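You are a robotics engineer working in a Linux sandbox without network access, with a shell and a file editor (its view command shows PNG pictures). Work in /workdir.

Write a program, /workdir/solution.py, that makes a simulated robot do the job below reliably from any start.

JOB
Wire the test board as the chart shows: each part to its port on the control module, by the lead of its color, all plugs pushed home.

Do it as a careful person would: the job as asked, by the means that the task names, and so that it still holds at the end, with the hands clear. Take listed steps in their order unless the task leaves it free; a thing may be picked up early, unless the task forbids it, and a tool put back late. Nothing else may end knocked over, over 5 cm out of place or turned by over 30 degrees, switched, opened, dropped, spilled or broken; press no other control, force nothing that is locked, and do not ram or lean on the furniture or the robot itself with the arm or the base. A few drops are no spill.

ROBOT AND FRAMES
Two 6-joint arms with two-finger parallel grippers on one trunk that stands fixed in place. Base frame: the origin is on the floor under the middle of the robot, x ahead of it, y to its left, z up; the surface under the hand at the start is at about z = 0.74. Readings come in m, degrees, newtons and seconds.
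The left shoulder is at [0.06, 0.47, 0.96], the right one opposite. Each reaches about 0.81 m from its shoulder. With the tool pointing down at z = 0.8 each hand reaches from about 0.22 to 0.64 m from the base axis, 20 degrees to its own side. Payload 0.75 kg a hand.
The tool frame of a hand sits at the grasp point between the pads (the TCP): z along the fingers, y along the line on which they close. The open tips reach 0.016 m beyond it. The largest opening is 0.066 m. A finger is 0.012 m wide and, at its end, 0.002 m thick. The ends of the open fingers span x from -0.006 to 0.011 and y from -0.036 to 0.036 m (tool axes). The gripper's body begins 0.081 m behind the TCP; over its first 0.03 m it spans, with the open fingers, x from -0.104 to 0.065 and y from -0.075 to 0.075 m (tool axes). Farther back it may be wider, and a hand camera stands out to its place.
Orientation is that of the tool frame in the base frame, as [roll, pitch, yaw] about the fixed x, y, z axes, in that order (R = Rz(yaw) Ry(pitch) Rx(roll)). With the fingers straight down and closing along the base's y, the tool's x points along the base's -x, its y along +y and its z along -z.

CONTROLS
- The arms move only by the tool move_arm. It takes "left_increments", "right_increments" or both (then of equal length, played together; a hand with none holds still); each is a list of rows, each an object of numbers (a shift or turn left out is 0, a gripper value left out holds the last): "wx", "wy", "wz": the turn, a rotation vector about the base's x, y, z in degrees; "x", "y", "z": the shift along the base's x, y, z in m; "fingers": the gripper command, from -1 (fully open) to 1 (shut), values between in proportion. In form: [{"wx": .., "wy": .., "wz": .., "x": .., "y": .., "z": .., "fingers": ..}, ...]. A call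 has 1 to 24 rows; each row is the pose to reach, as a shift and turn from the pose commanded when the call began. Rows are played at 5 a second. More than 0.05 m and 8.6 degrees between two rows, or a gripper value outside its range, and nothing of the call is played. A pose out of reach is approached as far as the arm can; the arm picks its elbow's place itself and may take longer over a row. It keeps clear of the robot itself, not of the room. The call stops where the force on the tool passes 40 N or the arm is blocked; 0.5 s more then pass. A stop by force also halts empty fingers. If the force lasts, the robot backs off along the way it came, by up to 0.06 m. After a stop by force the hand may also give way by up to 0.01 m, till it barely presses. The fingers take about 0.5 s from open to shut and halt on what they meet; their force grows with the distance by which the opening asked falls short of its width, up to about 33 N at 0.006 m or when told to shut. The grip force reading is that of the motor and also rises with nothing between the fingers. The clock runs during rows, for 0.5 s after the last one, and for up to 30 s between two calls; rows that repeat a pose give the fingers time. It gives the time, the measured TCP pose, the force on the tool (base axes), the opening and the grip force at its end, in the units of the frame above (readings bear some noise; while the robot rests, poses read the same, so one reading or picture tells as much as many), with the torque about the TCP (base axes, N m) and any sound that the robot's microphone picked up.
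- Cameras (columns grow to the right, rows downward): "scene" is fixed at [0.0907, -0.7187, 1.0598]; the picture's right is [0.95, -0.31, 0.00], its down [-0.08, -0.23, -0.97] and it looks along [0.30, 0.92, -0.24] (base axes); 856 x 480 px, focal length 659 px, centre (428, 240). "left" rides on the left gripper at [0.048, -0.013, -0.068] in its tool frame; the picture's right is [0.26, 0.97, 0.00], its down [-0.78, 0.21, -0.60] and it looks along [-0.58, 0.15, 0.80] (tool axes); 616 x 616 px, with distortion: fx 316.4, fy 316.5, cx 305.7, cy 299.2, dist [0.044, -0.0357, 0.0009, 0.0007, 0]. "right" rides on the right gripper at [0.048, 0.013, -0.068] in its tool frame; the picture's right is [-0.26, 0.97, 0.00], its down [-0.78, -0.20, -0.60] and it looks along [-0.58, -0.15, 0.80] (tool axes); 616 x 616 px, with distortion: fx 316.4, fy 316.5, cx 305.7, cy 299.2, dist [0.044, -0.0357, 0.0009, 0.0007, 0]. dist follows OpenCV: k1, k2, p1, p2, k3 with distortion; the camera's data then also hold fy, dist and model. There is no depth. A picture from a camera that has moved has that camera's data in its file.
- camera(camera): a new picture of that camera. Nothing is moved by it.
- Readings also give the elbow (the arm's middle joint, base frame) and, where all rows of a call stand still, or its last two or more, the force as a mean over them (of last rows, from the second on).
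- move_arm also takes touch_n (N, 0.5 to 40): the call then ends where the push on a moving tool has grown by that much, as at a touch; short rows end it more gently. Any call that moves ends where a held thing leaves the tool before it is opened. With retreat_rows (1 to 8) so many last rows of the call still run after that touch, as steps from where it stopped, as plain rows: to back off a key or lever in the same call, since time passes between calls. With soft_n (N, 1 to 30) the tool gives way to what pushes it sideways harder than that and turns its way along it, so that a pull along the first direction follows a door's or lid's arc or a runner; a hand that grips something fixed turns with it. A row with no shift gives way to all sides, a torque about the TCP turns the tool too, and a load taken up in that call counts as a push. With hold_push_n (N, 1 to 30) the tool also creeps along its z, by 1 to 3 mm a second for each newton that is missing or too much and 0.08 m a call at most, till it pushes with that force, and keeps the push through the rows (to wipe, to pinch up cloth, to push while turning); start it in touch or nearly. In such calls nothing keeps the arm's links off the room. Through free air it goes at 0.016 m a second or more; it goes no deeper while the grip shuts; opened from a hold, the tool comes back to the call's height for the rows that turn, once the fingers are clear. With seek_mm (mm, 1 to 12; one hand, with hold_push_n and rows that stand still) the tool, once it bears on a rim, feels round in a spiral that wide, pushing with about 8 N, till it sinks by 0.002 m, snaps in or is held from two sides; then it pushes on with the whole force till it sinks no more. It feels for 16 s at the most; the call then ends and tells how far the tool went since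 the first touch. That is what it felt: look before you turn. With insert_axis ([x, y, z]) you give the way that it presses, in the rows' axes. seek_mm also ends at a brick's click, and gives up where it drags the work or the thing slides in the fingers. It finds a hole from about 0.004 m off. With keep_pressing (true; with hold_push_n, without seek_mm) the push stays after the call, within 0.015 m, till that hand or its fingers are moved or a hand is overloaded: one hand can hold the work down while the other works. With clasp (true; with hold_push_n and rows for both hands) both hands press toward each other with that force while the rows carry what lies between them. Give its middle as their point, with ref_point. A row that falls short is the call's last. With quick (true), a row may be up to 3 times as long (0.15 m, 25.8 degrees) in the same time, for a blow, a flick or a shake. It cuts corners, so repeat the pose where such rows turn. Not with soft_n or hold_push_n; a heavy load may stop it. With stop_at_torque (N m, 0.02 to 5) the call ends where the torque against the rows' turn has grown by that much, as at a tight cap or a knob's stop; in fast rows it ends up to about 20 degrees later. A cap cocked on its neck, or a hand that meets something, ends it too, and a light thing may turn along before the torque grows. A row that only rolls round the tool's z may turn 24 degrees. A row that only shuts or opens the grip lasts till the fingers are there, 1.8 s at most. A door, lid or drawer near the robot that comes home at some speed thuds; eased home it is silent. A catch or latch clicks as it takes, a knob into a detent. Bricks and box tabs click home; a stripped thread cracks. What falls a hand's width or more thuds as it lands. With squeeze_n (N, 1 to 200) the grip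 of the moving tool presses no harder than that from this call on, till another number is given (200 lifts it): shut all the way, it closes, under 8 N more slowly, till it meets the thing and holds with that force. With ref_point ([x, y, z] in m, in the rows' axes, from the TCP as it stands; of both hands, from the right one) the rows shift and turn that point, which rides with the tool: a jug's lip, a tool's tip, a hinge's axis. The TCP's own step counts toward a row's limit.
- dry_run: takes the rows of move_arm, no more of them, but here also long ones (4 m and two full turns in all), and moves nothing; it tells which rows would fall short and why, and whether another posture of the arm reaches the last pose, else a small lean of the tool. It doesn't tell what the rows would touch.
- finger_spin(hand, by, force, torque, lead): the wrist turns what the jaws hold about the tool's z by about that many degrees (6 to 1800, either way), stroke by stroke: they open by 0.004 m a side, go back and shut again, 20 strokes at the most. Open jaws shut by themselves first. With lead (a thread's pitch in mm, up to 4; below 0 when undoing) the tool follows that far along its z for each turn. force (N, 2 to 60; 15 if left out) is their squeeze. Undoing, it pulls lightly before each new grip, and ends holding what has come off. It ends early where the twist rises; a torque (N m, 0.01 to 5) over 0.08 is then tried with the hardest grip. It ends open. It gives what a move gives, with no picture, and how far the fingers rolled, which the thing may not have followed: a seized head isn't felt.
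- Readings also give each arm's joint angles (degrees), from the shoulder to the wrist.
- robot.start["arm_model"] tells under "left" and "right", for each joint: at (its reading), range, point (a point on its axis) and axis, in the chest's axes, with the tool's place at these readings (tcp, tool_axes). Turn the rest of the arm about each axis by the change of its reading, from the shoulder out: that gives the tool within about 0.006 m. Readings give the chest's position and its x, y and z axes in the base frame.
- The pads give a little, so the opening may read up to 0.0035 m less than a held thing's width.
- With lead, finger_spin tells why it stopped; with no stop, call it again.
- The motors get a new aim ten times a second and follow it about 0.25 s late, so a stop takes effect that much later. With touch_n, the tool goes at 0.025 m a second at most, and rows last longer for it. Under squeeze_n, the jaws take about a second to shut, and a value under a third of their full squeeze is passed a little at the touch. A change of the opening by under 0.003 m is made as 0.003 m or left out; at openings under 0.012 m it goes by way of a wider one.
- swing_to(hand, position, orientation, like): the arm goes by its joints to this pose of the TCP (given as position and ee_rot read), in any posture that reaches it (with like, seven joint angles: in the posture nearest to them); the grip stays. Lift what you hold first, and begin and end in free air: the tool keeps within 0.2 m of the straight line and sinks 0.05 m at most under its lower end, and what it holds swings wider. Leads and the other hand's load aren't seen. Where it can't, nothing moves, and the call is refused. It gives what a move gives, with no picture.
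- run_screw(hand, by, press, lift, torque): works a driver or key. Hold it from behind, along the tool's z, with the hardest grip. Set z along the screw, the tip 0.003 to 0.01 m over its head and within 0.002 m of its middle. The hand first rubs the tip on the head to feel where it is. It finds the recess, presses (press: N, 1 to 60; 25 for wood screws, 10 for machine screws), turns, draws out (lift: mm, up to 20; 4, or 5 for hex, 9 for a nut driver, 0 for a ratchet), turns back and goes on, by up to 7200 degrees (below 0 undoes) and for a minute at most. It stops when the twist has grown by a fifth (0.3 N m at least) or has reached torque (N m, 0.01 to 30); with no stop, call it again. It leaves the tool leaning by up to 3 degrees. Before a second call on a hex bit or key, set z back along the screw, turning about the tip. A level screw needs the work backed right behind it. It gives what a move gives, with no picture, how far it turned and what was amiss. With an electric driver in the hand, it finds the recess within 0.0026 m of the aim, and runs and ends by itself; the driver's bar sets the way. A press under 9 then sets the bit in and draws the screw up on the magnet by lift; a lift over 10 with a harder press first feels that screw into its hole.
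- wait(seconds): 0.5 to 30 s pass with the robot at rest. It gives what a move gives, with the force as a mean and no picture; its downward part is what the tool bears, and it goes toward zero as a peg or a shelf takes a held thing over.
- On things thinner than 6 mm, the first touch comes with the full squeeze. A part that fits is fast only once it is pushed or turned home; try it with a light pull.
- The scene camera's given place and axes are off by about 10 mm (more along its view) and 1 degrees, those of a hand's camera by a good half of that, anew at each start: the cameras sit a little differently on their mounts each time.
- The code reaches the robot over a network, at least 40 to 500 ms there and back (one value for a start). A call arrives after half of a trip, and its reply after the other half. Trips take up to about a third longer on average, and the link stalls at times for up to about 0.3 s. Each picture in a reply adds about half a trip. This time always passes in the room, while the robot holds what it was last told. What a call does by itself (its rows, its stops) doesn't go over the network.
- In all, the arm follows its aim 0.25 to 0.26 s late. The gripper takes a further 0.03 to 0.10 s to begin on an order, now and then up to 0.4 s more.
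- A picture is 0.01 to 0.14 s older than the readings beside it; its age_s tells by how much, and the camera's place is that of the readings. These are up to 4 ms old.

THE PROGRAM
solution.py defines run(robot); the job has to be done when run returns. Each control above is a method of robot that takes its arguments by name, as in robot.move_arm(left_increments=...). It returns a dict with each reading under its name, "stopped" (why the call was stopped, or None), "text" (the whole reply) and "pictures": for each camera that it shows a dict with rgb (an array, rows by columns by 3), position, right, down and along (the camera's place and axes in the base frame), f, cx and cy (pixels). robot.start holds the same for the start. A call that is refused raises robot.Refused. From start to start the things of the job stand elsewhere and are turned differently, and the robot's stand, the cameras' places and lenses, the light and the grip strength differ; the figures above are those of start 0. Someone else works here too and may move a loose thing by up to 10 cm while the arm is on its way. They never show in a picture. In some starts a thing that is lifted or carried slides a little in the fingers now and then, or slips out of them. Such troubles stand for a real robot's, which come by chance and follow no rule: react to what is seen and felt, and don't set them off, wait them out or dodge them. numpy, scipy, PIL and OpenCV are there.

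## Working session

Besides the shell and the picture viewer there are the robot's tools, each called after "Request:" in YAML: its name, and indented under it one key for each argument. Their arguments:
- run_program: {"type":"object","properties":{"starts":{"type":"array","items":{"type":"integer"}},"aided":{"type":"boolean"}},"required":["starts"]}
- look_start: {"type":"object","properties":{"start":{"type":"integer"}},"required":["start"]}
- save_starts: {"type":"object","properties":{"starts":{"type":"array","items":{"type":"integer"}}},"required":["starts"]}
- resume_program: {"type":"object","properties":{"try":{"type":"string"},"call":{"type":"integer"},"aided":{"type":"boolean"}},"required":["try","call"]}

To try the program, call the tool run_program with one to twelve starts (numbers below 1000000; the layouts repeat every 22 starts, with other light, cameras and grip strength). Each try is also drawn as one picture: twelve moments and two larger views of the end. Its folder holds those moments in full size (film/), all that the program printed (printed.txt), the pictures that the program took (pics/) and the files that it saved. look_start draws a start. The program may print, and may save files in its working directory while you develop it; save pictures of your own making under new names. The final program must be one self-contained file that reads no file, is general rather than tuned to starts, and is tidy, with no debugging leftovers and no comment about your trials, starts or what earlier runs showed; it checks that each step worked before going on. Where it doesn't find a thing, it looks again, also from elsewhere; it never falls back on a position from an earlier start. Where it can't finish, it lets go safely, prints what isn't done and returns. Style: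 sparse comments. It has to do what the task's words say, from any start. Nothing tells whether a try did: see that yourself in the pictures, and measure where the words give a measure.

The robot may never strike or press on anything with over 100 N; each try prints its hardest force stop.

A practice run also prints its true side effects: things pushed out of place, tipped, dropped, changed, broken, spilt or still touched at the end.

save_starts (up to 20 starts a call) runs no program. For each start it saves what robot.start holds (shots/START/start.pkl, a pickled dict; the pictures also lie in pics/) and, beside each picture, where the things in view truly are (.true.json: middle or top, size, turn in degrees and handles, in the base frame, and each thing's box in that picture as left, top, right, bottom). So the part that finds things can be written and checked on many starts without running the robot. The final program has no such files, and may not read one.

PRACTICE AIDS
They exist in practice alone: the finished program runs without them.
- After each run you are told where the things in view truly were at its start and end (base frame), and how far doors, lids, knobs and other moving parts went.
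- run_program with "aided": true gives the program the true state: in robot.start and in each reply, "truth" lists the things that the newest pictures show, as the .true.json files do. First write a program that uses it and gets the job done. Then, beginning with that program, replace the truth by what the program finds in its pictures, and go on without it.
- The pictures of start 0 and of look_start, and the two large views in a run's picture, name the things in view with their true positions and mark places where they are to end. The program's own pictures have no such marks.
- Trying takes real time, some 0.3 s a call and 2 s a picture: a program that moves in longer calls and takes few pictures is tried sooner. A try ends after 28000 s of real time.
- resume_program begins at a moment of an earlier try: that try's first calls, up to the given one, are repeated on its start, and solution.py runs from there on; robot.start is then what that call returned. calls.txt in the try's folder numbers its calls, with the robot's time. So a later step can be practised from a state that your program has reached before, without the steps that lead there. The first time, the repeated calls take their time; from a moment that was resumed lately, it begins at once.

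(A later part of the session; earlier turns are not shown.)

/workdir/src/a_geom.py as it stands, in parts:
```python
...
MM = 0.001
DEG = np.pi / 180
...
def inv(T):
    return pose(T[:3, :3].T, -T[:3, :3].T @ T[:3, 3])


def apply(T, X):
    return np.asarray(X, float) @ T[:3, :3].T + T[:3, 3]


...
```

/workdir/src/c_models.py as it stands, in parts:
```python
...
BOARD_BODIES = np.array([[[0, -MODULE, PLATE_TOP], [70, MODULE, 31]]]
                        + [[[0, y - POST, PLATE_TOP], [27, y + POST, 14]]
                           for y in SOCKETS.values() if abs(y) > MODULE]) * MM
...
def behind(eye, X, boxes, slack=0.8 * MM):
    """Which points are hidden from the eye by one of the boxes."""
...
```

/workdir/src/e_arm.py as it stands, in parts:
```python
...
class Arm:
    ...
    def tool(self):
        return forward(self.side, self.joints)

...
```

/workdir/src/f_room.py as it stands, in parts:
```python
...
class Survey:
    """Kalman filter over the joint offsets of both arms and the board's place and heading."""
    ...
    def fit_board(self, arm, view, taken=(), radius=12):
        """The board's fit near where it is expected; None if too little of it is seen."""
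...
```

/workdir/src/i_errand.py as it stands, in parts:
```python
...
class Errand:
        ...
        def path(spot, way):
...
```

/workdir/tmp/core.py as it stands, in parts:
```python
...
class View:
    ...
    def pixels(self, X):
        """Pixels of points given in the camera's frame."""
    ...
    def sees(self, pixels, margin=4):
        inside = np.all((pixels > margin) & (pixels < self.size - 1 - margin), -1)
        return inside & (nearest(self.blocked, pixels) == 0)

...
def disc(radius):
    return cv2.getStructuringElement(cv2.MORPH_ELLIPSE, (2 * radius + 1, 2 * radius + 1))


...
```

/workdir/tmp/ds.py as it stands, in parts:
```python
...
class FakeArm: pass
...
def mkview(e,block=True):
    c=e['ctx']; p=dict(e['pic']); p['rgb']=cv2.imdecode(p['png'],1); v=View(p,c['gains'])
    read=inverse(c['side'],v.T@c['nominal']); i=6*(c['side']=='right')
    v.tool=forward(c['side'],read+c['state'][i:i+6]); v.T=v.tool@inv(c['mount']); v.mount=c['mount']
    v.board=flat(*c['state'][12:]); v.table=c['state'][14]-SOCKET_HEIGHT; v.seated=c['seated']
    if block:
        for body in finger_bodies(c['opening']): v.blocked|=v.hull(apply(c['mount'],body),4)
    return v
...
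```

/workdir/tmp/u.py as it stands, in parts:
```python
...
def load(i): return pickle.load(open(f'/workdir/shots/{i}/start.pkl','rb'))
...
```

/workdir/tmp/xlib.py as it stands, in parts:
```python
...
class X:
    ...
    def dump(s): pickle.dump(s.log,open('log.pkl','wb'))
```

View /workdir/tmp/v.png

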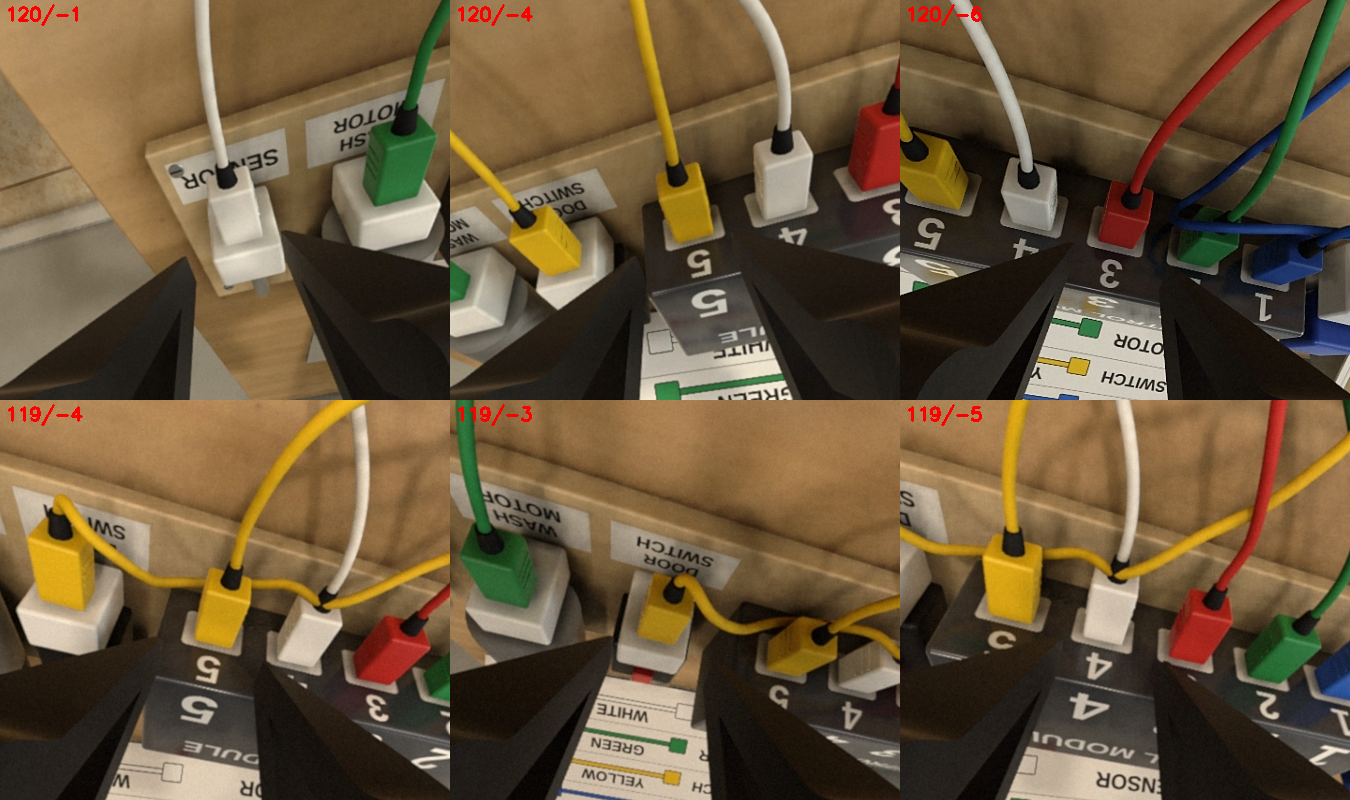

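```bash
cd /workdir && python3 - <<'E'
import pickle,cv2,numpy as np
def pics(run):
    L=pickle.load(open(f'runs/{run}/log.pkl','rb')); return [e for n,k,e in L if n=='camera']
ims=[]
for run in ('031_start110','031_start118'):
    P=pics(run)
    print([ (e['ctx']['side'],e['ctx']['caller'][-2:]) for e in P[:9]])
    for i in (0,1,3):
        im=cv2.imdecode(P[i]['pic']['png'],1)[...,::-1].copy(); im=cv2.resize(im,None,fx=.8,fy=.8)
        cv2.putText(im,f'{run[9:]}/{i}',(5,20),0,.6,(0,0,255),2); ims.append(im)
cv2.imwrite('tmp/v.png',np.vstack([np.hstack(ims[:3]),np.hstack(ims[3:])]))
E
cat src/a_geom.py src/c_models.py
```

```text
[('left', ['calibrate', 'look']), ('left', ['calibrate', 'look']), ('left', ['calibrate', 'look']), ('left', ['calibrate', 'look']), ('right', ['calibrate', 'look']), ('right', ['calibrate', 'look']), ('right', ['calibrate', 'look']), ('left', ['see', 'look']), ('right', ['see', 'look'])]
[('left', ['calibrate', 'look']), ('left', ['calibrate', 'look']), ('left', ['calibrate', 'look']), ('right', ['calibrate', 'look']), ('right', ['calibrate', 'look']), ('right', ['calibrate', 'look']), ('left', ['see', 'look']), ('right', ['see', 'look']), ('right', ['see', 'look'])]
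import contextlib
import copy
import itertools

import cv2
import numpy as np
from scipy.ndimage import gaussian_filter1d, map_coordinates
from scipy.spatial.transform import Rotation

MM = 0.001
DEG = np.pi / 180
TABLE = 0.74


# ---------------------------------------------------------------- poses

def pose(R=np.eye(3), p=(0, 0, 0)):
    T = np.eye(4)
    T[:3, :3], T[:3, 3] = R, p
    return T


def shift(x=0.0, y=0.0, z=0.0):
    return pose(p=(x, y, z))


def turn(axis, angle):
    i, j = {"x": (1, 2), "y": (2, 0), "z": (0, 1)}[axis]
    T = np.eye(4)
    T[i, i] = T[j, j] = np.cos(angle)
    T[j, i], T[i, j] = np.sin(angle), -np.sin(angle)
    return T


def twist(v):
    return pose(Rotation.from_rotvec(v[:3]).as_matrix(), v[3:])


def untwist(T):
    return np.r_[Rotation.from_matrix(T[:3, :3]).as_rotvec(), T[:3, 3]]


def inv(T):
    return pose(T[:3, :3].T, -T[:3, :3].T @ T[:3, 3])


def apply(T, X):
    return np.asarray(X, float) @ T[:3, :3].T + T[:3, 3]


def gap(A, B):
    """Turn and shift from pose B to pose A, in the axes that both are given in."""
    return np.r_[Rotation.from_matrix(A[:3, :3] @ B[:3, :3].T).as_rotvec(), A[:3, 3] - B[:3, 3]]


def moved(T, v):
    return pose(Rotation.from_rotvec(v[:3]).as_matrix() @ T[:3, :3], T[:3, 3] + v[3:])


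def heading(T):
    return np.arctan2(T[1, 0], T[0, 0])


def wrap(a):
    return (a + np.pi) % (2 * np.pi) - np.pi


def norm(v):
    return float(np.linalg.norm(v))


def flat(x, y, z, yaw):
    return shift(x, y, z) @ turn("z", yaw)


def tilted(tilt):
    """The tool pointing down and leaning forward, its camera behind it."""
    return turn("y", np.pi - tilt)


def stance(x, y, z, yaw, tilt):
    return flat(x, y, z, yaw * DEG) @ tilted(tilt * DEG)


def about(point, T):
    return pose(p=point) @ T @ pose(p=-np.asarray(point))


# ---------------------------------------------------------------- arm kinematics

SHOULDER = {"left": np.array([0.06, 0.47, 0.96]), "right": np.array([0.06, -0.47, 0.96])}
UPPER, FORE, HAND = 0.3059, 0.3, 0.2


def forward(side, q):
    return (pose(p=SHOULDER[side]) @ turn("z", q[0]) @ turn("y", q[1]) @ shift(z=UPPER)
            @ turn("y", q[2] - np.pi / 2) @ shift(FORE) @ turn("x", q[3]) @ turn("y", q[4])
            @ turn("x", q[5]) @ shift(HAND) @ turn("y", np.pi / 2))


def inverse(side, T):
    d = T[:3, 3] - HAND * T[:3, 2] - SHOULDER[side]
    reach = np.clip(norm(d), 0.05, UPPER + FORE - 1e-5)
    lean = np.arctan2(np.hypot(d[0], d[1]), d[2]) - np.arccos(
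        (UPPER ** 2 + reach ** 2 - FORE ** 2) / (2 * UPPER * reach))
    bend = np.arccos((reach ** 2 - UPPER ** 2 - FORE ** 2) / (2 * UPPER * FORE))
    yaw = np.arctan2(d[1], d[0])
    M = inv(turn("z", yaw) @ turn("y", lean + bend - np.pi / 2)) @ T @ turn("y", -np.pi / 2)
    roll, pitch = np.arctan2(M[1, 0], -M[2, 0]), np.arccos(np.clip(M[0, 0], -1, 1))
    N = inv(turn("x", roll) @ turn("y", pitch)) @ M
    return np.array([yaw, lean, bend, roll, pitch, np.arctan2(N[2, 1], N[1, 1])])


def jacobian(side, q):
    T = forward(side, q)
    return np.array([gap(forward(side, q + 1e-5 * e), T) / 1e-5 for e in np.eye(6)]).T


# ---------------------------------------------------------------- the fingers

def finger_edges(opening):
    g, rows = opening / MM / 2, []
    for s in (1, -1):
        rows += edge([-0.3, s * (g + 0.15), 16], [-10.75, s * (g + 2.9), -14], [0, -s, 0], 3)
        rows += edge([-0.3, s * (g + 0.15), 16], [9.5, s * (g + 0.15), 16], [0, -s, 1], 1.4, 0.8)
        rows += edge([9.5, s * (g + 1.8), 16], [14.7, s * (g + 12.1), -9], [1, 0, 1], 3)
    return np.array(rows)


def finger_bodies(opening):
    g = opening / MM / 2
    return [np.array([[-0.3, s * g, 16], [9.5, s * g, 16], [9.5, s * (g + 2), 16], [-22, s * (g + 5.5), -46],
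                      [22, s * (g + 4), -42], [-22, s * (g + 30), -46], [21.5, s * (g + 26), -42]]) * MM
            for s in (1, -1)]


def find_mount(view, nominal, opening):
    """Where the tool truly is in the camera's frame, from the outline of the fingers."""
    image = 60 * np.log(view.rgb.mean(2) + 60)[None, None]
    edges = finger_edges(opening)
    across, along = np.arange(-15, 15.1) * MM, np.arange(-34, 34.1, 2) * MM
    shifts = np.array(list(itertools.product(across, across, along)))
    u = view.pixels(apply(nominal, edges[:, :3])[None] + shifts[:, None])
    score, fits = edge_score(slopes(view, image, 3), edges, u, project_edges(view, edges, nominal)[1], 6), []
    for _ in range(6):
        best = shifts[score.argmax()]
        score[np.linalg.norm(shifts - best, axis=1) < 4 * MM] = -np.inf
        fits.append(Fit(view, image, lambda T: edges, nominal, [0.4 * DEG] * 3 + [6 * MM] * 3, (8, 5, 3, 2), 2,
                        pose(p=best) @ nominal, inv(nominal)[:3, 3]))
    return max(fits, key=lambda fit: fit.count)


# ---------------------------------------------------------------- the board
# Its frame: origin in the mouth of port 3, x into the sockets, y to the left. Sizes in mm.

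SOCKETS = {"heater": 225, "inlet valve": 145, "port 1": 80, "port 2": 40, "port 3": 0, "port 4": -40,
           "port 5": -80, "door switch": -145, "wash motor": -210, "sensor": -275}
SOCKET_HEIGHT = 38 * MM
PLATE_TOP, PLATE_FRONT, PLATE_ENDS = -26.4, -32.5, (-308, 258)
POST, MODULE = 15.1, 104.3
BOARD_BODIES = np.array([[[0, -MODULE, PLATE_TOP], [70, MODULE, 31]]]
                        + [[[0, y - POST, PLATE_TOP], [27, y + POST, 14]]
                           for y in SOCKETS.values() if abs(y) > MODULE]) * MM
FRAMES, LABELS, OUTLINES, PLATE = 10, 11, 12, 13


def board_edges():
    rows = []

    def rectangle(y, w, h, way, trim, step, group):
        for s in (1, -1):
            rows.extend(edge([0, y - w, s * h], [0, y + w, s * h], [0, 0, s * way], trim, step, group=group))
            rows.extend(edge([0, y + s * w, -h], [0, y + s * w, h], [0, s * way, 0], trim, step, group=group))

    for i, y in enumerate(SOCKETS.values()):
        rectangle(y, 6.7, 3.6, 1, 1.2, 1.2, i)
        if abs(y) < MODULE:
            rectangle(y, 13.78, 11.08, -1, 3, 2, FRAMES)
            continue
        rows += edge([0, y - POST, PLATE_TOP], [0, y + POST, PLATE_TOP], [0, 0, 1], 3, 3, 0, 0.5, OUTLINES)
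        for s, x in ((1, -25.9), (-1, -2.7)):
            rows += edge([0.5, y + s * POST, PLATE_TOP], [0.5, y + s * POST, 14], [0, -s, 0], 3, 3, 0, 0.5, OUTLINES)
            rows += edge([-2.7, y + s * 28, PLATE_TOP], [-25.9, y + s * 28, PLATE_TOP], [0, -s, 0], 2, 3, group=LABELS)
            rows += edge([x, y - 28, PLATE_TOP], [x, y + 28, PLATE_TOP], [s, 0, 0], 3, 4, group=LABELS)
    rows += edge([0, -MODULE, PLATE_TOP], [0, MODULE, PLATE_TOP], [0, 0, -1], 4, 4, 0, 0.5, OUTLINES)
    rows += edge([PLATE_FRONT, PLATE_ENDS[0], -37.5], [PLATE_FRONT, PLATE_ENDS[1], -37.5], [0, 0, 1], 8, 4, 0, 0.3, PLATE)
    return np.array(rows)


BOARD_EDGES = board_edges()


def behind(eye, X, boxes, slack=0.8 * MM):
    """Which points are hidden from the eye by one of the boxes."""
    hidden = np.zeros(len(X), bool)
    d = eye - X + 1e-12
    for low, high in boxes:
        a, b = (low + slack - X) / d, (high - slack - X) / d
        enter, leave = np.minimum(a, b).max(1), np.maximum(a, b).min(1)
        hidden |= (leave > np.maximum(enter, 0)) & (enter < 1)
    return hidden


def board_model(taken=()):
    boxes = list(BOARD_BODIES)
    boxes += [np.array([[-34, SOCKETS[s] - 11, -10], [1, SOCKETS[s] + 11, 10]]) * MM for s in taken]

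    def model(T):
        eye, E = inv(T)[:3, 3], BOARD_EDGES
        to_eye = eye - E[:, :3]
        distance = np.linalg.norm(to_eye, axis=1)
        upright = (E[:, 11] == OUTLINES) & (np.abs(E[:, 5]) > 0.5)
        keep = ~(upright & ((to_eye * E[:, 6:9]).sum(1) < 0.003))
        keep &= distance < max(0.22, 1.6 * distance.min())
        return E[keep & ~behind(eye, E[:, :3], boxes)]
    return model


def board_image(view):
    return 60 * np.log(view.rgb[..., 1:].mean(2) + 60)[None, None]


def find_slots(view):
    """Pixels of dark, solid spots of a slot's size with white all round."""
    grey = cv2.GaussianBlur(view.rgb.max(2), (0, 0), 0.8)
    ground = cv2.morphologyEx(grey, cv2.MORPH_CLOSE, disc(14))
    count, labels, stats, centres = cv2.connectedComponentsWithStats(
        ((grey < 0.5 * ground) & (view.blocked == 0)).astype(np.uint8))
    corners = np.array([[0, -6.4, -3], [0, 6.4, -3], [0, 6.4, 3], [0, -6.4, 3]]) * MM
    spots = []
    for i in range(1, count):
        x, y, w, h, area = stats[i]
        if area < 15 or min(x, y) < 5:
            continue
        place = view.on_level([centres[i]], TABLE + SOCKET_HEIGHT)[0]
        expected = cv2.contourArea(np.float32(view.pixels(apply(inv(view.T), place + corners))))
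        if norm(place - view.T[:3, 3]) > 0.45 or not 0.35 * expected < area < 2.2 * expected:
            continue
        window = np.s_[y - 5:y + h + 5, x - 5:x + w + 5]
        spot = (labels[window] == i).astype(np.uint8)
        ring = view.rgb[window][cv2.dilate(spot, disc(4)) > cv2.dilate(spot, disc(2))]
        solid = area > 0.95 * cv2.contourArea(cv2.convexHull(cv2.findNonZero(spot)))
        if solid and np.percentile(ring[:, 2], 15) > 0.4 * nearest(ground, centres[i]):
            spots.append(centres[i])
    return np.array(spots).reshape(-1, 2)


def match_slots(view, spots, T, pairs, pivot, spread):
    """Extend two pairs of slot and spot along the row. Gives the pairs and the pose that they imply."""
    X = np.array([[0, y * MM, 0] for y in SOCKETS.values()]) - pivot
    frame = T @ pose(p=pivot)
    u = view.pixels(apply(frame, X))
    J = np.stack([view.pixels(apply(frame @ twist(1e-6 * e), X)) - u for e in np.eye(6)], -1) / 1e-6
    for tolerance in (9, 9, 7, 5, 4):
        k, i = np.array(pairs).T
        A = J[k].reshape(-1, 6)
        v = np.linalg.solve(A.T @ A + np.diag(spread ** -2.0), A.T @ (spots[i] - u[k]).ravel())
        miss = np.linalg.norm((u + J @ v)[:, None] - spots, axis=2)
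        pairs = tuple((k, miss[k].argmin()) for k in np.flatnonzero(miss.min(1) < tolerance)) or pairs
    return pairs, frame @ twist(v) @ pose(p=-pivot)


def search_board(view, tcp):
    """The board's fit in a picture, without knowing where it stands; None if it isn't seen."""
    spots = find_slots(view)
    if len(spots) < 4:
        return None
    level = TABLE + SOCKET_HEIGHT
    places = view.on_level(spots, level) @ [1, 1j, 0]
    slots = 1j * np.array(list(SOCKETS.values())) * MM
    spread = np.array([4 * DEG, 4 * DEG, 10 * DEG, 0.05, 0.05, 0.012])
    guesses = {}
    for (i, j), k in itertools.product(itertools.permutations(range(len(spots)), 2), range(len(slots) - 1)):
        scale = (places[i] - places[j]) / (slots[k] - slots[k + 1])
        if 0.7 < abs(scale) < 1.4 and abs(np.angle(scale)) < 35 * DEG:
            origin = places[i] - scale / abs(scale) * slots[k]
            prior = inv(view.T) @ flat(origin.real, origin.imag, level, np.angle(scale))
            pivot = apply(inv(prior), tcp)
            pairs, start = match_slots(view, spots, prior, ((k, i), (k + 1, j)), pivot, spread)
            guesses[pairs] = prior, start, pivot
    image, fits = board_image(view), []
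    for pairs in sorted(guesses, key=len, reverse=True)[:5]:
        prior, start, pivot = guesses[pairs]
        if len(pairs) >= 4 and any(abs(slots[k]) > MODULE * MM for k, _ in pairs):
            fits.append(Fit(view, image, board_model(), prior, spread, (6, 4, 3, 2, 2), 1.0, start, pivot))
    return max((f for f in fits if f.share > 0.6 and f.count > 200), key=lambda f: f.count * f.share, default=None)
```

View /workdir/tmp/v.png

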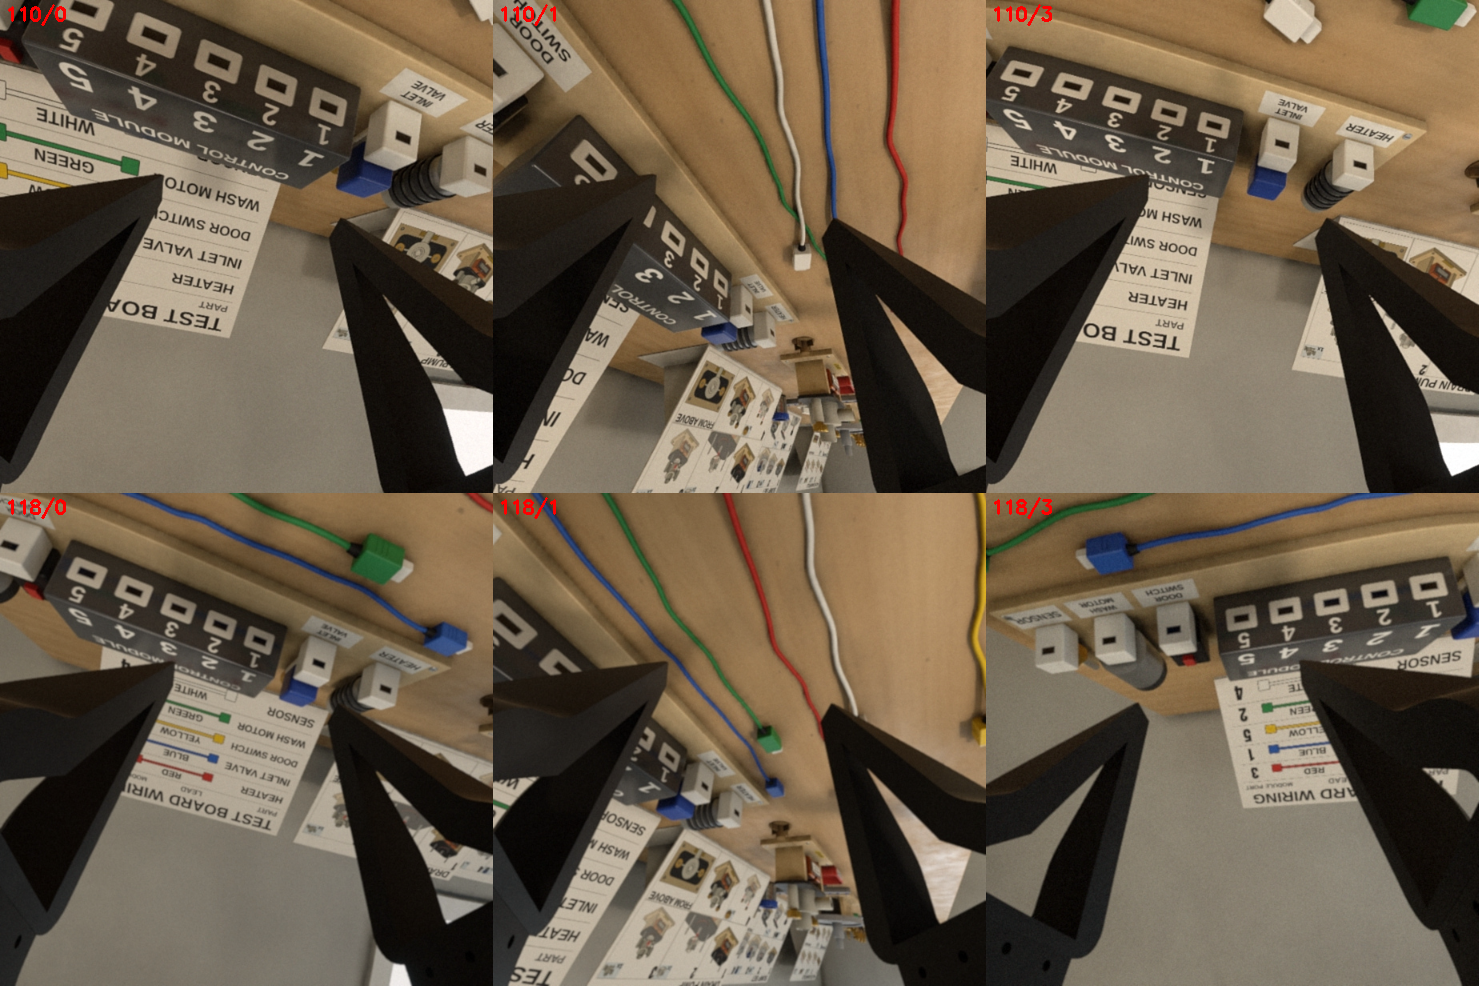

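View /workdir/start0/pics/000_scene.png

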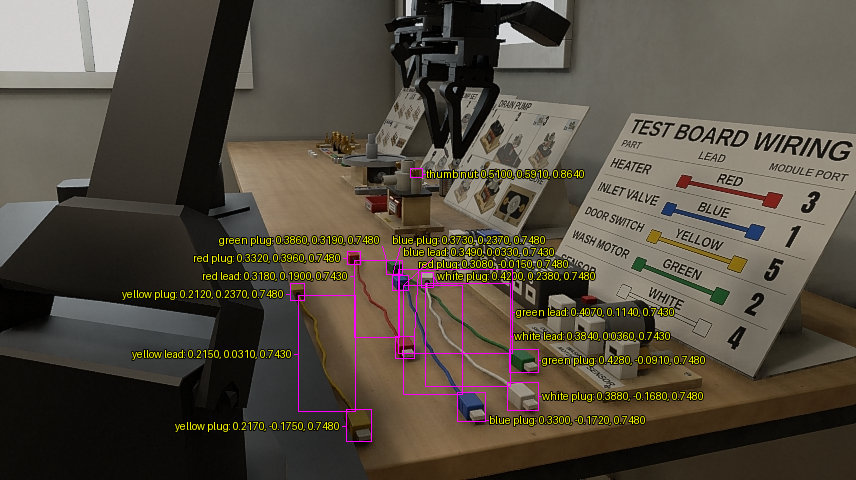

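```bash
cd /workdir && ls shots | sort -n | tr '\n' ' '; python3 - <<'E'
import pickle,cv2,numpy as np
ims=[]
for s in range(22):
    st=pickle.load(open(f'shots/{s}/start.pkl','rb')); p=st['pictures']['scene']
    im=np.ascontiguousarray(p['rgb'][...,::-1]); im=cv2.resize(im,None,fx=.36,fy=.36,interpolation=cv2.INTER_AREA)
    cv2.putText(im,f'{s} '+str(np.round(p['position'],2).tolist()),(5,15),0,.45,(0,255,255),1); ims.append(im)
ims+=[np.zeros_like(ims[0])]*3
cv2.imwrite('tmp/v.png',np.vstack([np.hstack(ims[i:i+5]) for i in range(0,25,5)]))
E
```

```text
0 1 2 3 4 5 6 7 8 9 10 11 12 13 14 15 16 17 18 19 20 21 22 23 81 
```

View /workdir/tmp/v.png

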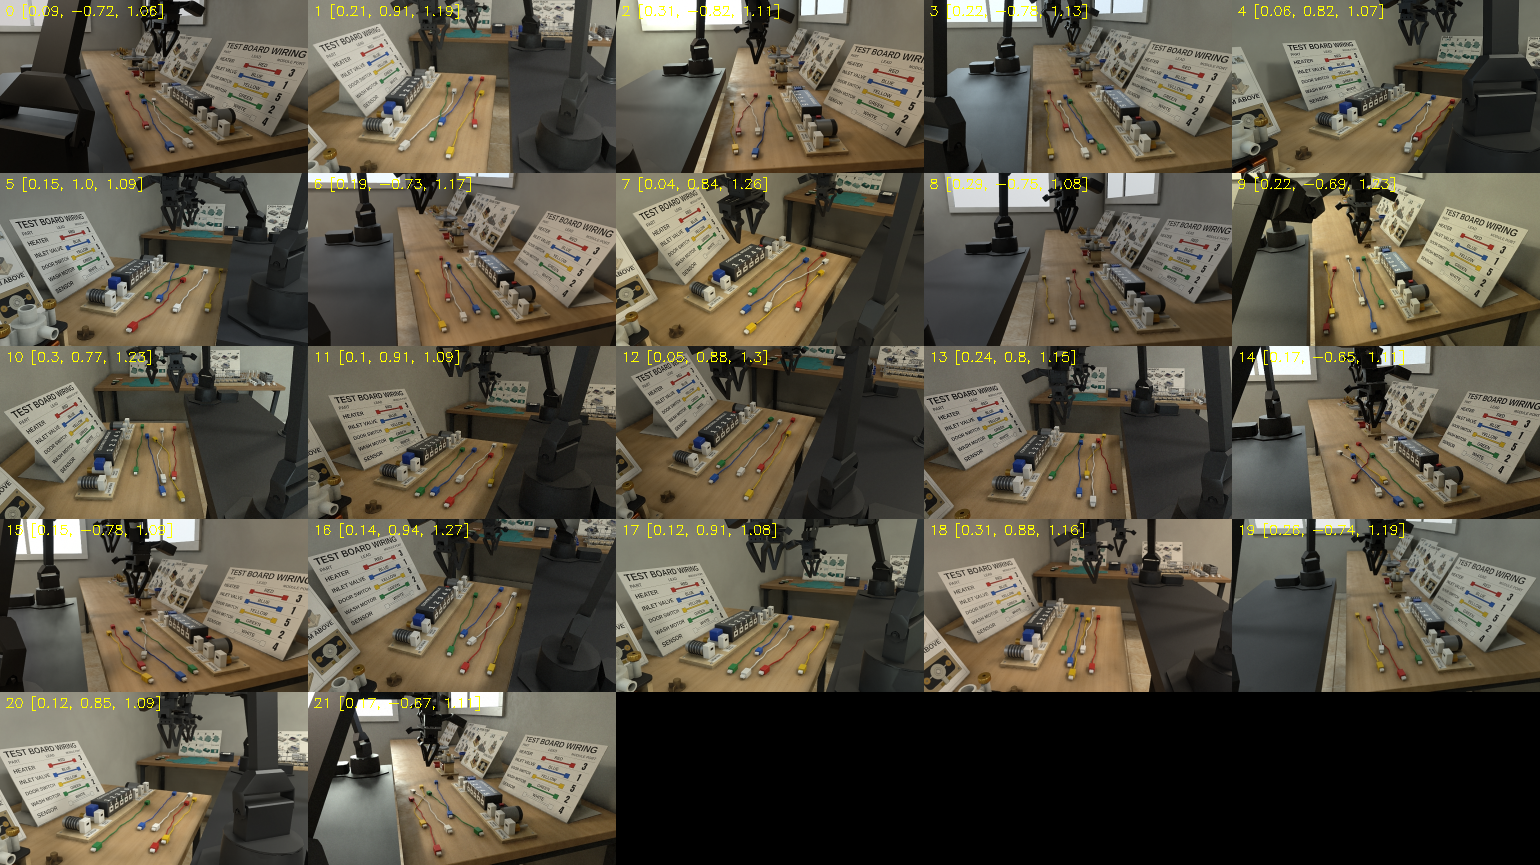

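```bash
cd /workdir; cat tmp/ds.py; cat src/b_edges.py; ls runs | sed 's/_start.*//' | uniq -c | tail -18
```

```text
exec(''.join(l for f in 'a_geom b_edges c_models d_plugs'.split() for l in open(f'/workdir/src/{f}.py')))
import re,pickle
def u8(v): return np.clip(v.rgb,0,255).astype(np.uint8)
U=np.array([57.3,57.3,57.3,1e3,1e3,1e3])
def note(*a): pass
class FakeArm: pass
def pics(run):
    L=pickle.load(open(f'/workdir/runs/{run}/log.pkl','rb')); return [e for n,k,e in L if n=='camera']
def mkview(e,block=True):
    c=e['ctx']; p=dict(e['pic']); p['rgb']=cv2.imdecode(p['png'],1); v=View(p,c['gains'])
    read=inverse(c['side'],v.T@c['nominal']); i=6*(c['side']=='right')
    v.tool=forward(c['side'],read+c['state'][i:i+6]); v.T=v.tool@inv(c['mount']); v.mount=c['mount']
    v.board=flat(*c['state'][12:]); v.table=c['state'][14]-SOCKET_HEIGHT; v.seated=c['seated']
    if block:
        for body in finger_bodies(c['opening']): v.blocked|=v.hull(apply(c['mount'],body),4)
    return v
def events(run):
    """(pic index, line, colour, take line)"""
    out=[]; pic=None; take=None
    for l in open(f'/workdir/runs/{run}/trace.txt'):
        m=re.match(r'\s+\[call (\d+) pic (\d+)',l)
        if m: pic=int(m[2]); continue
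        if l.startswith(' take'): take=l.strip()
        out.append((pic,l.strip(),take))
    return out
def parse(s):
    m=re.search(r'\((-?\d+) (-?\d+) (-?\d+) \| r(-?\d+) p(-?\d+) h(-?\d+)\)',s); a=np.array(m.groups(),float)
    return pose(Rotation.from_euler('xyz',a[3:],degrees=True).as_matrix(),a[:3]*MM)@pose(p=-MIDDLE)
def show(P):
    m=apply(P,MIDDLE)*1e3; e=Rotation.from_matrix(P[:3,:3]).as_euler('xyz',degrees=True)
    return '(%.0f %.0f %.0f | r%.0f p%.0f h%.0f)'%(*m,*e)
def tile(view,fit,T=None,size=150,sc=2.4,text='',img=None):
    c=view.pixels(apply(fit.T if T is None else T,MIDDLE)); x0,y0=np.clip(c-size/2,0,616-size).astype(int)
    im=cv2.resize((u8(view) if img is None else img)[y0:y0+size,x0:x0+size],None,fx=sc,fy=sc,interpolation=cv2.INTER_CUBIC)
    if fit is not None:
        u=project_edges(view,fit.edges,fit.T)[0]
        for q,g in zip(u,fit.good): cv2.circle(im,tuple(np.round((q-[x0,y0]+.5)*sc-.5).astype(int)),1,(0,255,0) if g else (255,0,255),-1)
    cv2.putText(im,text,(3,16),0,.5,(255,255,255),1); return im

# ---------------------------------------------------------------- pictures and edge fitting

class View:
    """One picture. T is the camera's pose in the room, as well as it is known."""

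    def __init__(self, picture, gains=(1, 1, 1)):
        self.rgb = picture["rgb"].astype(np.float32) * np.float32(gains)
        self.size = np.array(self.rgb.shape[1::-1])
        self.focal = np.array([picture["f"], picture.get("fy", picture["f"])])
        self.centre = np.array([picture["cx"], picture["cy"]])
        self.dist = np.array(picture.get("dist", np.zeros(5)), float)
        axes = np.array([picture["right"], picture["down"], picture["along"]]).T
        self.T = pose(Rotation.from_matrix(axes).as_matrix(), picture["position"])
        self.blocked = np.zeros(self.rgb.shape[:2], np.uint8)

    def pixels(self, X):
        """Pixels of points given in the camera's frame."""
        n = np.clip(X[..., :2] / np.maximum(X[..., 2:], 1e-3), -1.25, 1.25)
        x, y = n[..., 0], n[..., 1]
        k1, k2, p1, p2 = self.dist[:4]
        r = x * x + y * y
        gain = 1 + k1 * r + k2 * r * r
        n = np.stack([x * gain + 2 * p1 * x * y + p2 * (r + 2 * x * x),
                      y * gain + p1 * (r + 2 * y * y) + 2 * p2 * x * y], -1)
        return n * self.focal + self.centre

    def rays(self, pixels):
        K = np.array([[self.focal[0], 0, self.centre[0]], [0, self.focal[1], self.centre[1]], [0, 0, 1]])
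        n = cv2.undistortPoints(np.array(pixels, float).reshape(-1, 1, 2), K, self.dist).reshape(-1, 2)
        return np.c_[n, np.ones(len(n))]

    def on_level(self, pixels, z):
        d = self.rays(pixels) @ self.T[:3, :3].T
        return self.T[:3, 3] + d * ((z - self.T[2, 3]) / np.minimum(d[:, 2:], -1e-3))

    def sees(self, pixels, margin=4):
        inside = np.all((pixels > margin) & (pixels < self.size - 1 - margin), -1)
        return inside & (nearest(self.blocked, pixels) == 0)

    def hull(self, X, grow=0):
        """Mask of the convex body with these corners (camera frame)."""
        mask = np.zeros(self.rgb.shape[:2], np.uint8)
        outline = cv2.convexHull(np.round(self.pixels(X)).astype(np.int32))
        cv2.fillConvexPoly(mask, outline, 1)
        if grow:
            cv2.polylines(mask, [outline], True, 1, 2 * grow)
        return mask


def disc(radius):
    return cv2.getStructuringElement(cv2.MORPH_ELLIPSE, (2 * radius + 1, 2 * radius + 1))


def nearest(image, pixels):
    u = np.clip(np.round(pixels[..., 0]).astype(int), 0, image.shape[1] - 1)
    v = np.clip(np.round(pixels[..., 1]).astype(int), 0, image.shape[0] - 1)
    return image[v, u]


def sample(images, layer, pixels):
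    layer = np.broadcast_to(layer[:, None], pixels.shape[:2])
    return map_coordinates(images, [layer, pixels[..., 1], pixels[..., 0]], order=1, mode="nearest")


def edge(a, b, bright, trim=1.0, step=1.5, swell=0.0, weight=1.0, group=0, layer=0):
    """Points on an edge from a to b (mm), as rows: place, direction, way to the bright side, and the rest.

    `swell` is the radius of a rounded edge, `layer` the image in which it shows.
    """
    a, b = np.array(a, float), np.array(b, float)
    along = (b - a) / norm(b - a)
    length = norm(b - a) - 2 * trim
    return [np.r_[(a + along * (trim + s)) * MM, along, bright, swell * MM, weight, group, layer]
            for s in np.linspace(0, length, max(2, int(length / step) + 1))]


def project_edges(view, edges, T):
    """Pixels and unit normals (toward the bright side) of model edges, and which are in view."""
    X = apply(T, edges[:, :3])
    u = view.pixels(X)
    along = view.pixels(X + 1e-4 * edges[:, 3:6] @ T[:3, :3].T) - u
    n = along[:, ::-1] * [-1, 1] / (np.linalg.norm(along, axis=1, keepdims=True) + 1e-12)
    bright = view.pixels(X + 1e-4 * edges[:, 6:9] @ T[:3, :3].T) - u
    n *= np.where((bright * n).sum(1) < 0, -1, 1)[:, None]
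    u = u - n * (edges[:, 9] * view.focal[0] / np.linalg.norm(X, axis=1)
                 * (1 + ((X[:, :2] * n).sum(1) / X[:, 2]) ** 2) ** 0.5
                 * np.linalg.norm(X, axis=1) / X[:, 2])[:, None]
    return u, n, (X[:, 2] > 0.02) & view.sees(u)


def find_edges(images, layer, u, n, radius, contrast):
    """Offset of the steepest rise along each normal, and whether it is a clear one.

    `images` holds one or more sets of layers; the set that rises most counts.
    """
    s = np.arange(-radius - 2.5, radius + 2.51, 0.5)
    line = u[:, None] + n[:, None] * s[:, None]
    side = (n[:, ::-1] * [-1, 1])[:, None]
    profiles = [sum(sample(each, layer, line + k * side) for k in (-1, 0, 1)) / 3 for each in images]
    rise = 2 * gaussian_filter1d(profiles, 1.6, axis=2, order=1, mode="nearest").max(0)[:, 4:-4]
    s, rows = s[4:-4], np.arange(len(u))
    peak = np.zeros(rise.shape, bool)
    peak[:, 1:-1] = (rise[:, 1:-1] >= rise[:, :-2]) & (rise[:, 1:-1] >= rise[:, 2:])
    j = np.clip((rise * peak * np.exp(-0.7 * (s / radius) ** 2)).argmax(1), 1, len(s) - 2)
    a, b, c = rise[rows, j - 1], rise[rows, j], rise[rows, j + 1]
    offset = s[j] + 0.25 * np.clip((a - c) / np.minimum(a - 2 * b + c, -1e-9), -2, 2)
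    return offset, peak[rows, j] & (b > contrast)


def slopes(view, images, blur=1.5):
    return np.array([[np.dstack(np.gradient(cv2.GaussianBlur(image, (0, 0), blur))[::-1]) for image in each]
                     for each in images]) * (view.blocked == 0)[..., None]


def edge_score(slope, edges, u, n, cap):
    """How well the edges, at each of several sets of pixels u, lie on rises of the picture."""
    x = np.clip(np.round(u[..., 0]).astype(int), 0, slope.shape[3] - 1)
    y = np.clip(np.round(u[..., 1]).astype(int), 0, slope.shape[2] - 1)
    return np.clip((slope[:, edges[:, 12].astype(int), y, x] * n).sum(-1).max(0), -cap, cap) @ edges[:, 10]


def slide_edges(view, slope, edges, T, radius, cap):
    """The pose, turned about the camera, at which the model's edges lie best on the picture's."""
    u, n, seen = project_edges(view, edges, T)
    if seen.sum() < 5:
        return T
    steps = np.arange(-radius, radius + 1, 1 if radius < 12 else 2)
    shifts = np.array(list(itertools.product(steps, steps)), float)
    score = edge_score(slope, edges[seen], u[seen] + shifts[:, None], n[seen], cap)
    best = shifts[(score * (1 - 0.15 * (shifts ** 2).sum(1) / radius ** 2)).argmax()]
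    middle = u[seen].mean(0)
    a, b = (r / norm(r) for r in view.rays([middle, middle + best]))
    return twist(np.r_[np.cross(a, b), 0, 0, 0]) @ T


class Fit:
    """Pose T of an edge model in the camera's frame, fitted to a picture.

    The prior pose holds to within `spread` (turns about `pivot` and shifts, in the model's axes).
    """

    def __init__(self, view, images, model, prior, spread, radii, contrast, start=None, pivot=(0, 0, 0)):
        self.T = prior if start is None else start
        self.share, self.count, self.info = 0.0, 0, np.zeros((6, 6))
        self.edges, self.good = np.zeros((0, 13)), np.zeros(0, bool)
        to_pivot = self.to_pivot = pose(p=pivot)
        stiffness = np.diag(1 / np.asarray(spread, float) ** 2)
        for radius in radii:
            edges = model(self.T)
            u, n, seen = project_edges(view, edges, self.T)
            if seen.sum() < 6:
                self.share, self.count = 0.0, 0
                return
            edges, u, n = edges[seen], u[seen], n[seen]
            offset, clear = find_edges(images, edges[:, 12], u, n, radius, contrast)
            frame = self.T @ to_pivot
            X = edges[:, :3] - pivot
            base = view.pixels(apply(frame, X))
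            J = np.array([((view.pixels(apply(frame @ twist(1e-6 * e), X)) - base) * n).sum(1)
                          for e in np.eye(6)]).T / 1e-6
            away = untwist(inv(prior @ to_pivot) @ frame)
            step = np.zeros(6)
            scale = max(0.5, radius / 4)
            for k in (3, 2, 1.5, 1, 1, 1):
                error = offset - J @ step
                weight = clear * edges[:, 10] / (1 + (error / (k * scale)) ** 2) ** 2 / (2 * scale) ** 2
                self.info = J.T @ (J * weight[:, None])
                step = np.linalg.solve(self.info + stiffness, J.T @ (weight * offset) - stiffness @ away)
            self.T = frame @ twist(step) @ inv(to_pivot)
            self.edges, self.good = edges, clear & (np.abs(offset - J @ step) < 1.0)
            self.count = int(self.good.sum())
            self.share = float(np.average(self.good, weights=edges[:, 10]))

    def share_of(self, group):
        """How many of a group's points were found, and how many are in view."""
        mine = self.edges[:, 11] == group
        return int(self.good[mine].sum()), int(mine.sum())

      1 013
      1 014
      3 015
      6 016
     10 017
      1 018
      1 019
     12 020
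      8 021
     12 022
      1 023
      3 024
      1 025
     12 026
     12 028
     12 029
     12 030
     12 031
```

```bash
cd /workdir && cat > tmp/c1.py <<'E'
exec(open('/workdir/tmp/ds.py').read()); exec(open('/workdir/src/f_room.py').read())
import glob,os
out=[]
for d in sorted(glob.glob('/workdir/runs/0[23]*_start*')):
    run=os.path.basename(d)
    if run[:3] not in ('020','022','026','028','029','030','031'): continue
    P=pics(run)
    cal=[e for e in P[:14] if 'ctx' in e and 'calibrate' in e['ctx']['caller'][-2:]]
    later=next(e for e in P if 'ctx' in e and 'see' in e['ctx']['caller'])
    for e in cal:
        side=e['ctx']['side']
        g=next((x['ctx'] for x in P if 'ctx' in x and x['ctx']['side']==side and 'see' in x['ctx']['caller']),e['ctx'])
        e['ctx']['state']=later['ctx']['state']; e['ctx']['gains']=g['gains']
        v=mkview(e)
        if np.arccos(-v.tool[2,2])<27*DEG: continue
        s=Survey([]); s.state=e['ctx']['state']; a=FakeArm(); a.mount=v.mount
        fit=s.fit_board(a,v)
        if fit: out.append((run,side,dict(pic=e['pic'],ctx=e['ctx']),fit.T,fit.count))
pickle.dump(out,open('/workdir/tmp/chart.pkl','wb')); print(len(out))
E
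time python3 tmp/c1.py
cat > tmp/c2.py <<'E'
exec(open('/workdir/tmp/ds.py').read())
from scipy.optimize import minimize
D=pickle.load(open('/workdir/tmp/chart.pkl','rb'))
def rect(v,T,x0,lean,step=1.0):
    s,y=np.meshgrid(np.arange(260,0,-step),np.arange(170,-190,-step),indexing='ij')
    X=np.dstack([x0+s*np.sin(lean*DEG),y,-38+s*np.cos(lean*DEG)])*MM
    u=v.pixels(apply(T,X)); ok=v.sees(u)&~behind(inv(T)[:3,3],X.reshape(-1,3),BOARD_BODIES,-.003).reshape(s.shape)
    return cv2.remap(v.rgb,np.float32(u),None,cv2.INTER_LINEAR),ok
V=[(mkview(e),T) for r,s,e,T,c in D[::9]]
def score(p):
    A=[];W=[]
    for v,T in V:
        im,ok=rect(v,T,*p,2.0); g=np.log(im.mean(2)+20); ok=cv2.erode(np.uint8(ok),disc(4))>0
        A.append((cv2.GaussianBlur(g,(0,0),1)-cv2.GaussianBlur(g,(0,0),3))*ok); W.append(ok)
    A=np.array(A); return -((A.sum(0)**2-(A**2).sum(0)).sum()/((A**2).sum(0)*(np.sum(W,0)-1)).sum())
if __name__=='__main__':
    best=sorted((score((x,l)),x,l) for x in range(100,150,8) for l in range(15,42,5)); print(best[:5])
    r=minimize(score,best[0][1:],method='Nelder-Mead',options=dict(xatol=.2,fatol=1e-3)); print(r.x,r.fun)
    S=0;W=0
    for _,_,e,T,c in D:
        im,ok=rect(mkview(e),T,*r.x,0.5); S=S+im*ok[...,None]; W=W+ok[...,None]
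    cv2.imwrite('/workdir/tmp/v.png',np.clip(S/np.maximum(W,1),0,255)[...,::-1])
E
time python3 tmp/c2.py
```

```text
256
[(np.float64(-0.1096813695791486), 140, 30), (np.float64(-0.10941538278237241), 148, 30), (np.float64(-0.10616141325811405), 132, 30), (np.float64(-0.10417563024786419), 124, 35), (np.float64(-0.10362228887153811), 132, 35)]
[138.44724     30.53095329] -0.11089712115723671
real	0m37.884s
user	0m35.366s
sys	0m2.279s
[ WARN:0@184.741] global loadsave.cpp:1063 imwrite_ Unsupported depth image for selected encoder is fallbacked to CV_8U.

real	3m5.105s
user	2m58.102s
sys	0m7.381s
```

View /workdir/tmp/v.png

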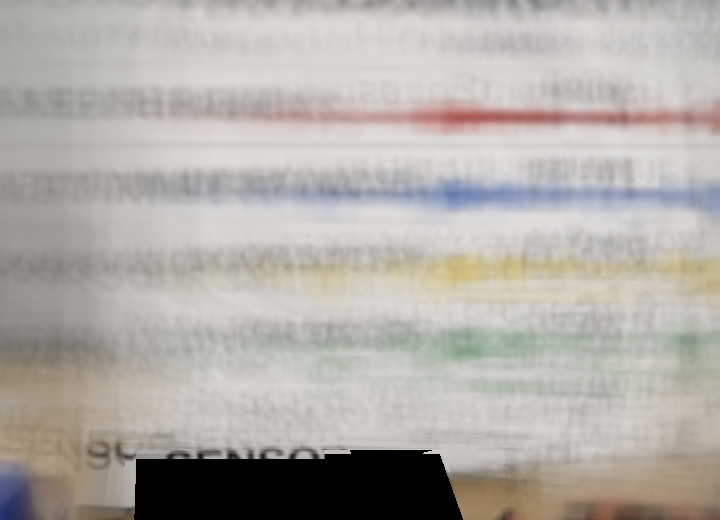

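```bash
cd /workdir && cat > tmp/c3.py <<'E'
exec(open('/workdir/tmp/ds.py').read())
D=pickle.load(open('/workdir/tmp/chart.pkl','rb'))
def rect(v,T,x0,lean,step=1.0):
    s,y=np.meshgrid(np.arange(340,-40,-step),np.arange(300,-330,-step),indexing='ij')
    X=np.dstack([x0+s*np.sin(lean*DEG),y,-38+s*np.cos(lean*DEG)])*MM
    u=v.pixels(apply(T,X)); ok=v.sees(u)&~behind(inv(T)[:3,3],X.reshape(-1,3),BOARD_BODIES,-.003).reshape(s.shape)
    return cv2.remap(v.rgb,np.float32(u),None,cv2.INTER_LINEAR),ok
ims=[]
for lay in range(22):
    rs=sorted({r for r,*_ in D if int(r.split('start')[1])%22==lay})
    im=np.zeros((190,315,3),np.float32)
    for r,s,e,T,c in D:
        if r==rs[-1]:
            a,ok=rect(mkview(e),T,138,30,2); im[ok]=a[ok]; st=e['ctx']['state']
    im=np.clip(im,0,255).astype(np.uint8)[...,::-1].copy(); cv2.putText(im,f'{lay} {st[12]:.2f} {st[13]:.2f}',(3,14),0,.5,(0,0,255),1); ims.append(im)
ims+=[np.zeros_like(ims[0])]*3
cv2.imwrite('/workdir/tmp/v.png',np.vstack([np.hstack(ims[i:i+5]) for i in range(0,25,5)]))
E
python3 tmp/c3.py
```

```text
(no output)
```

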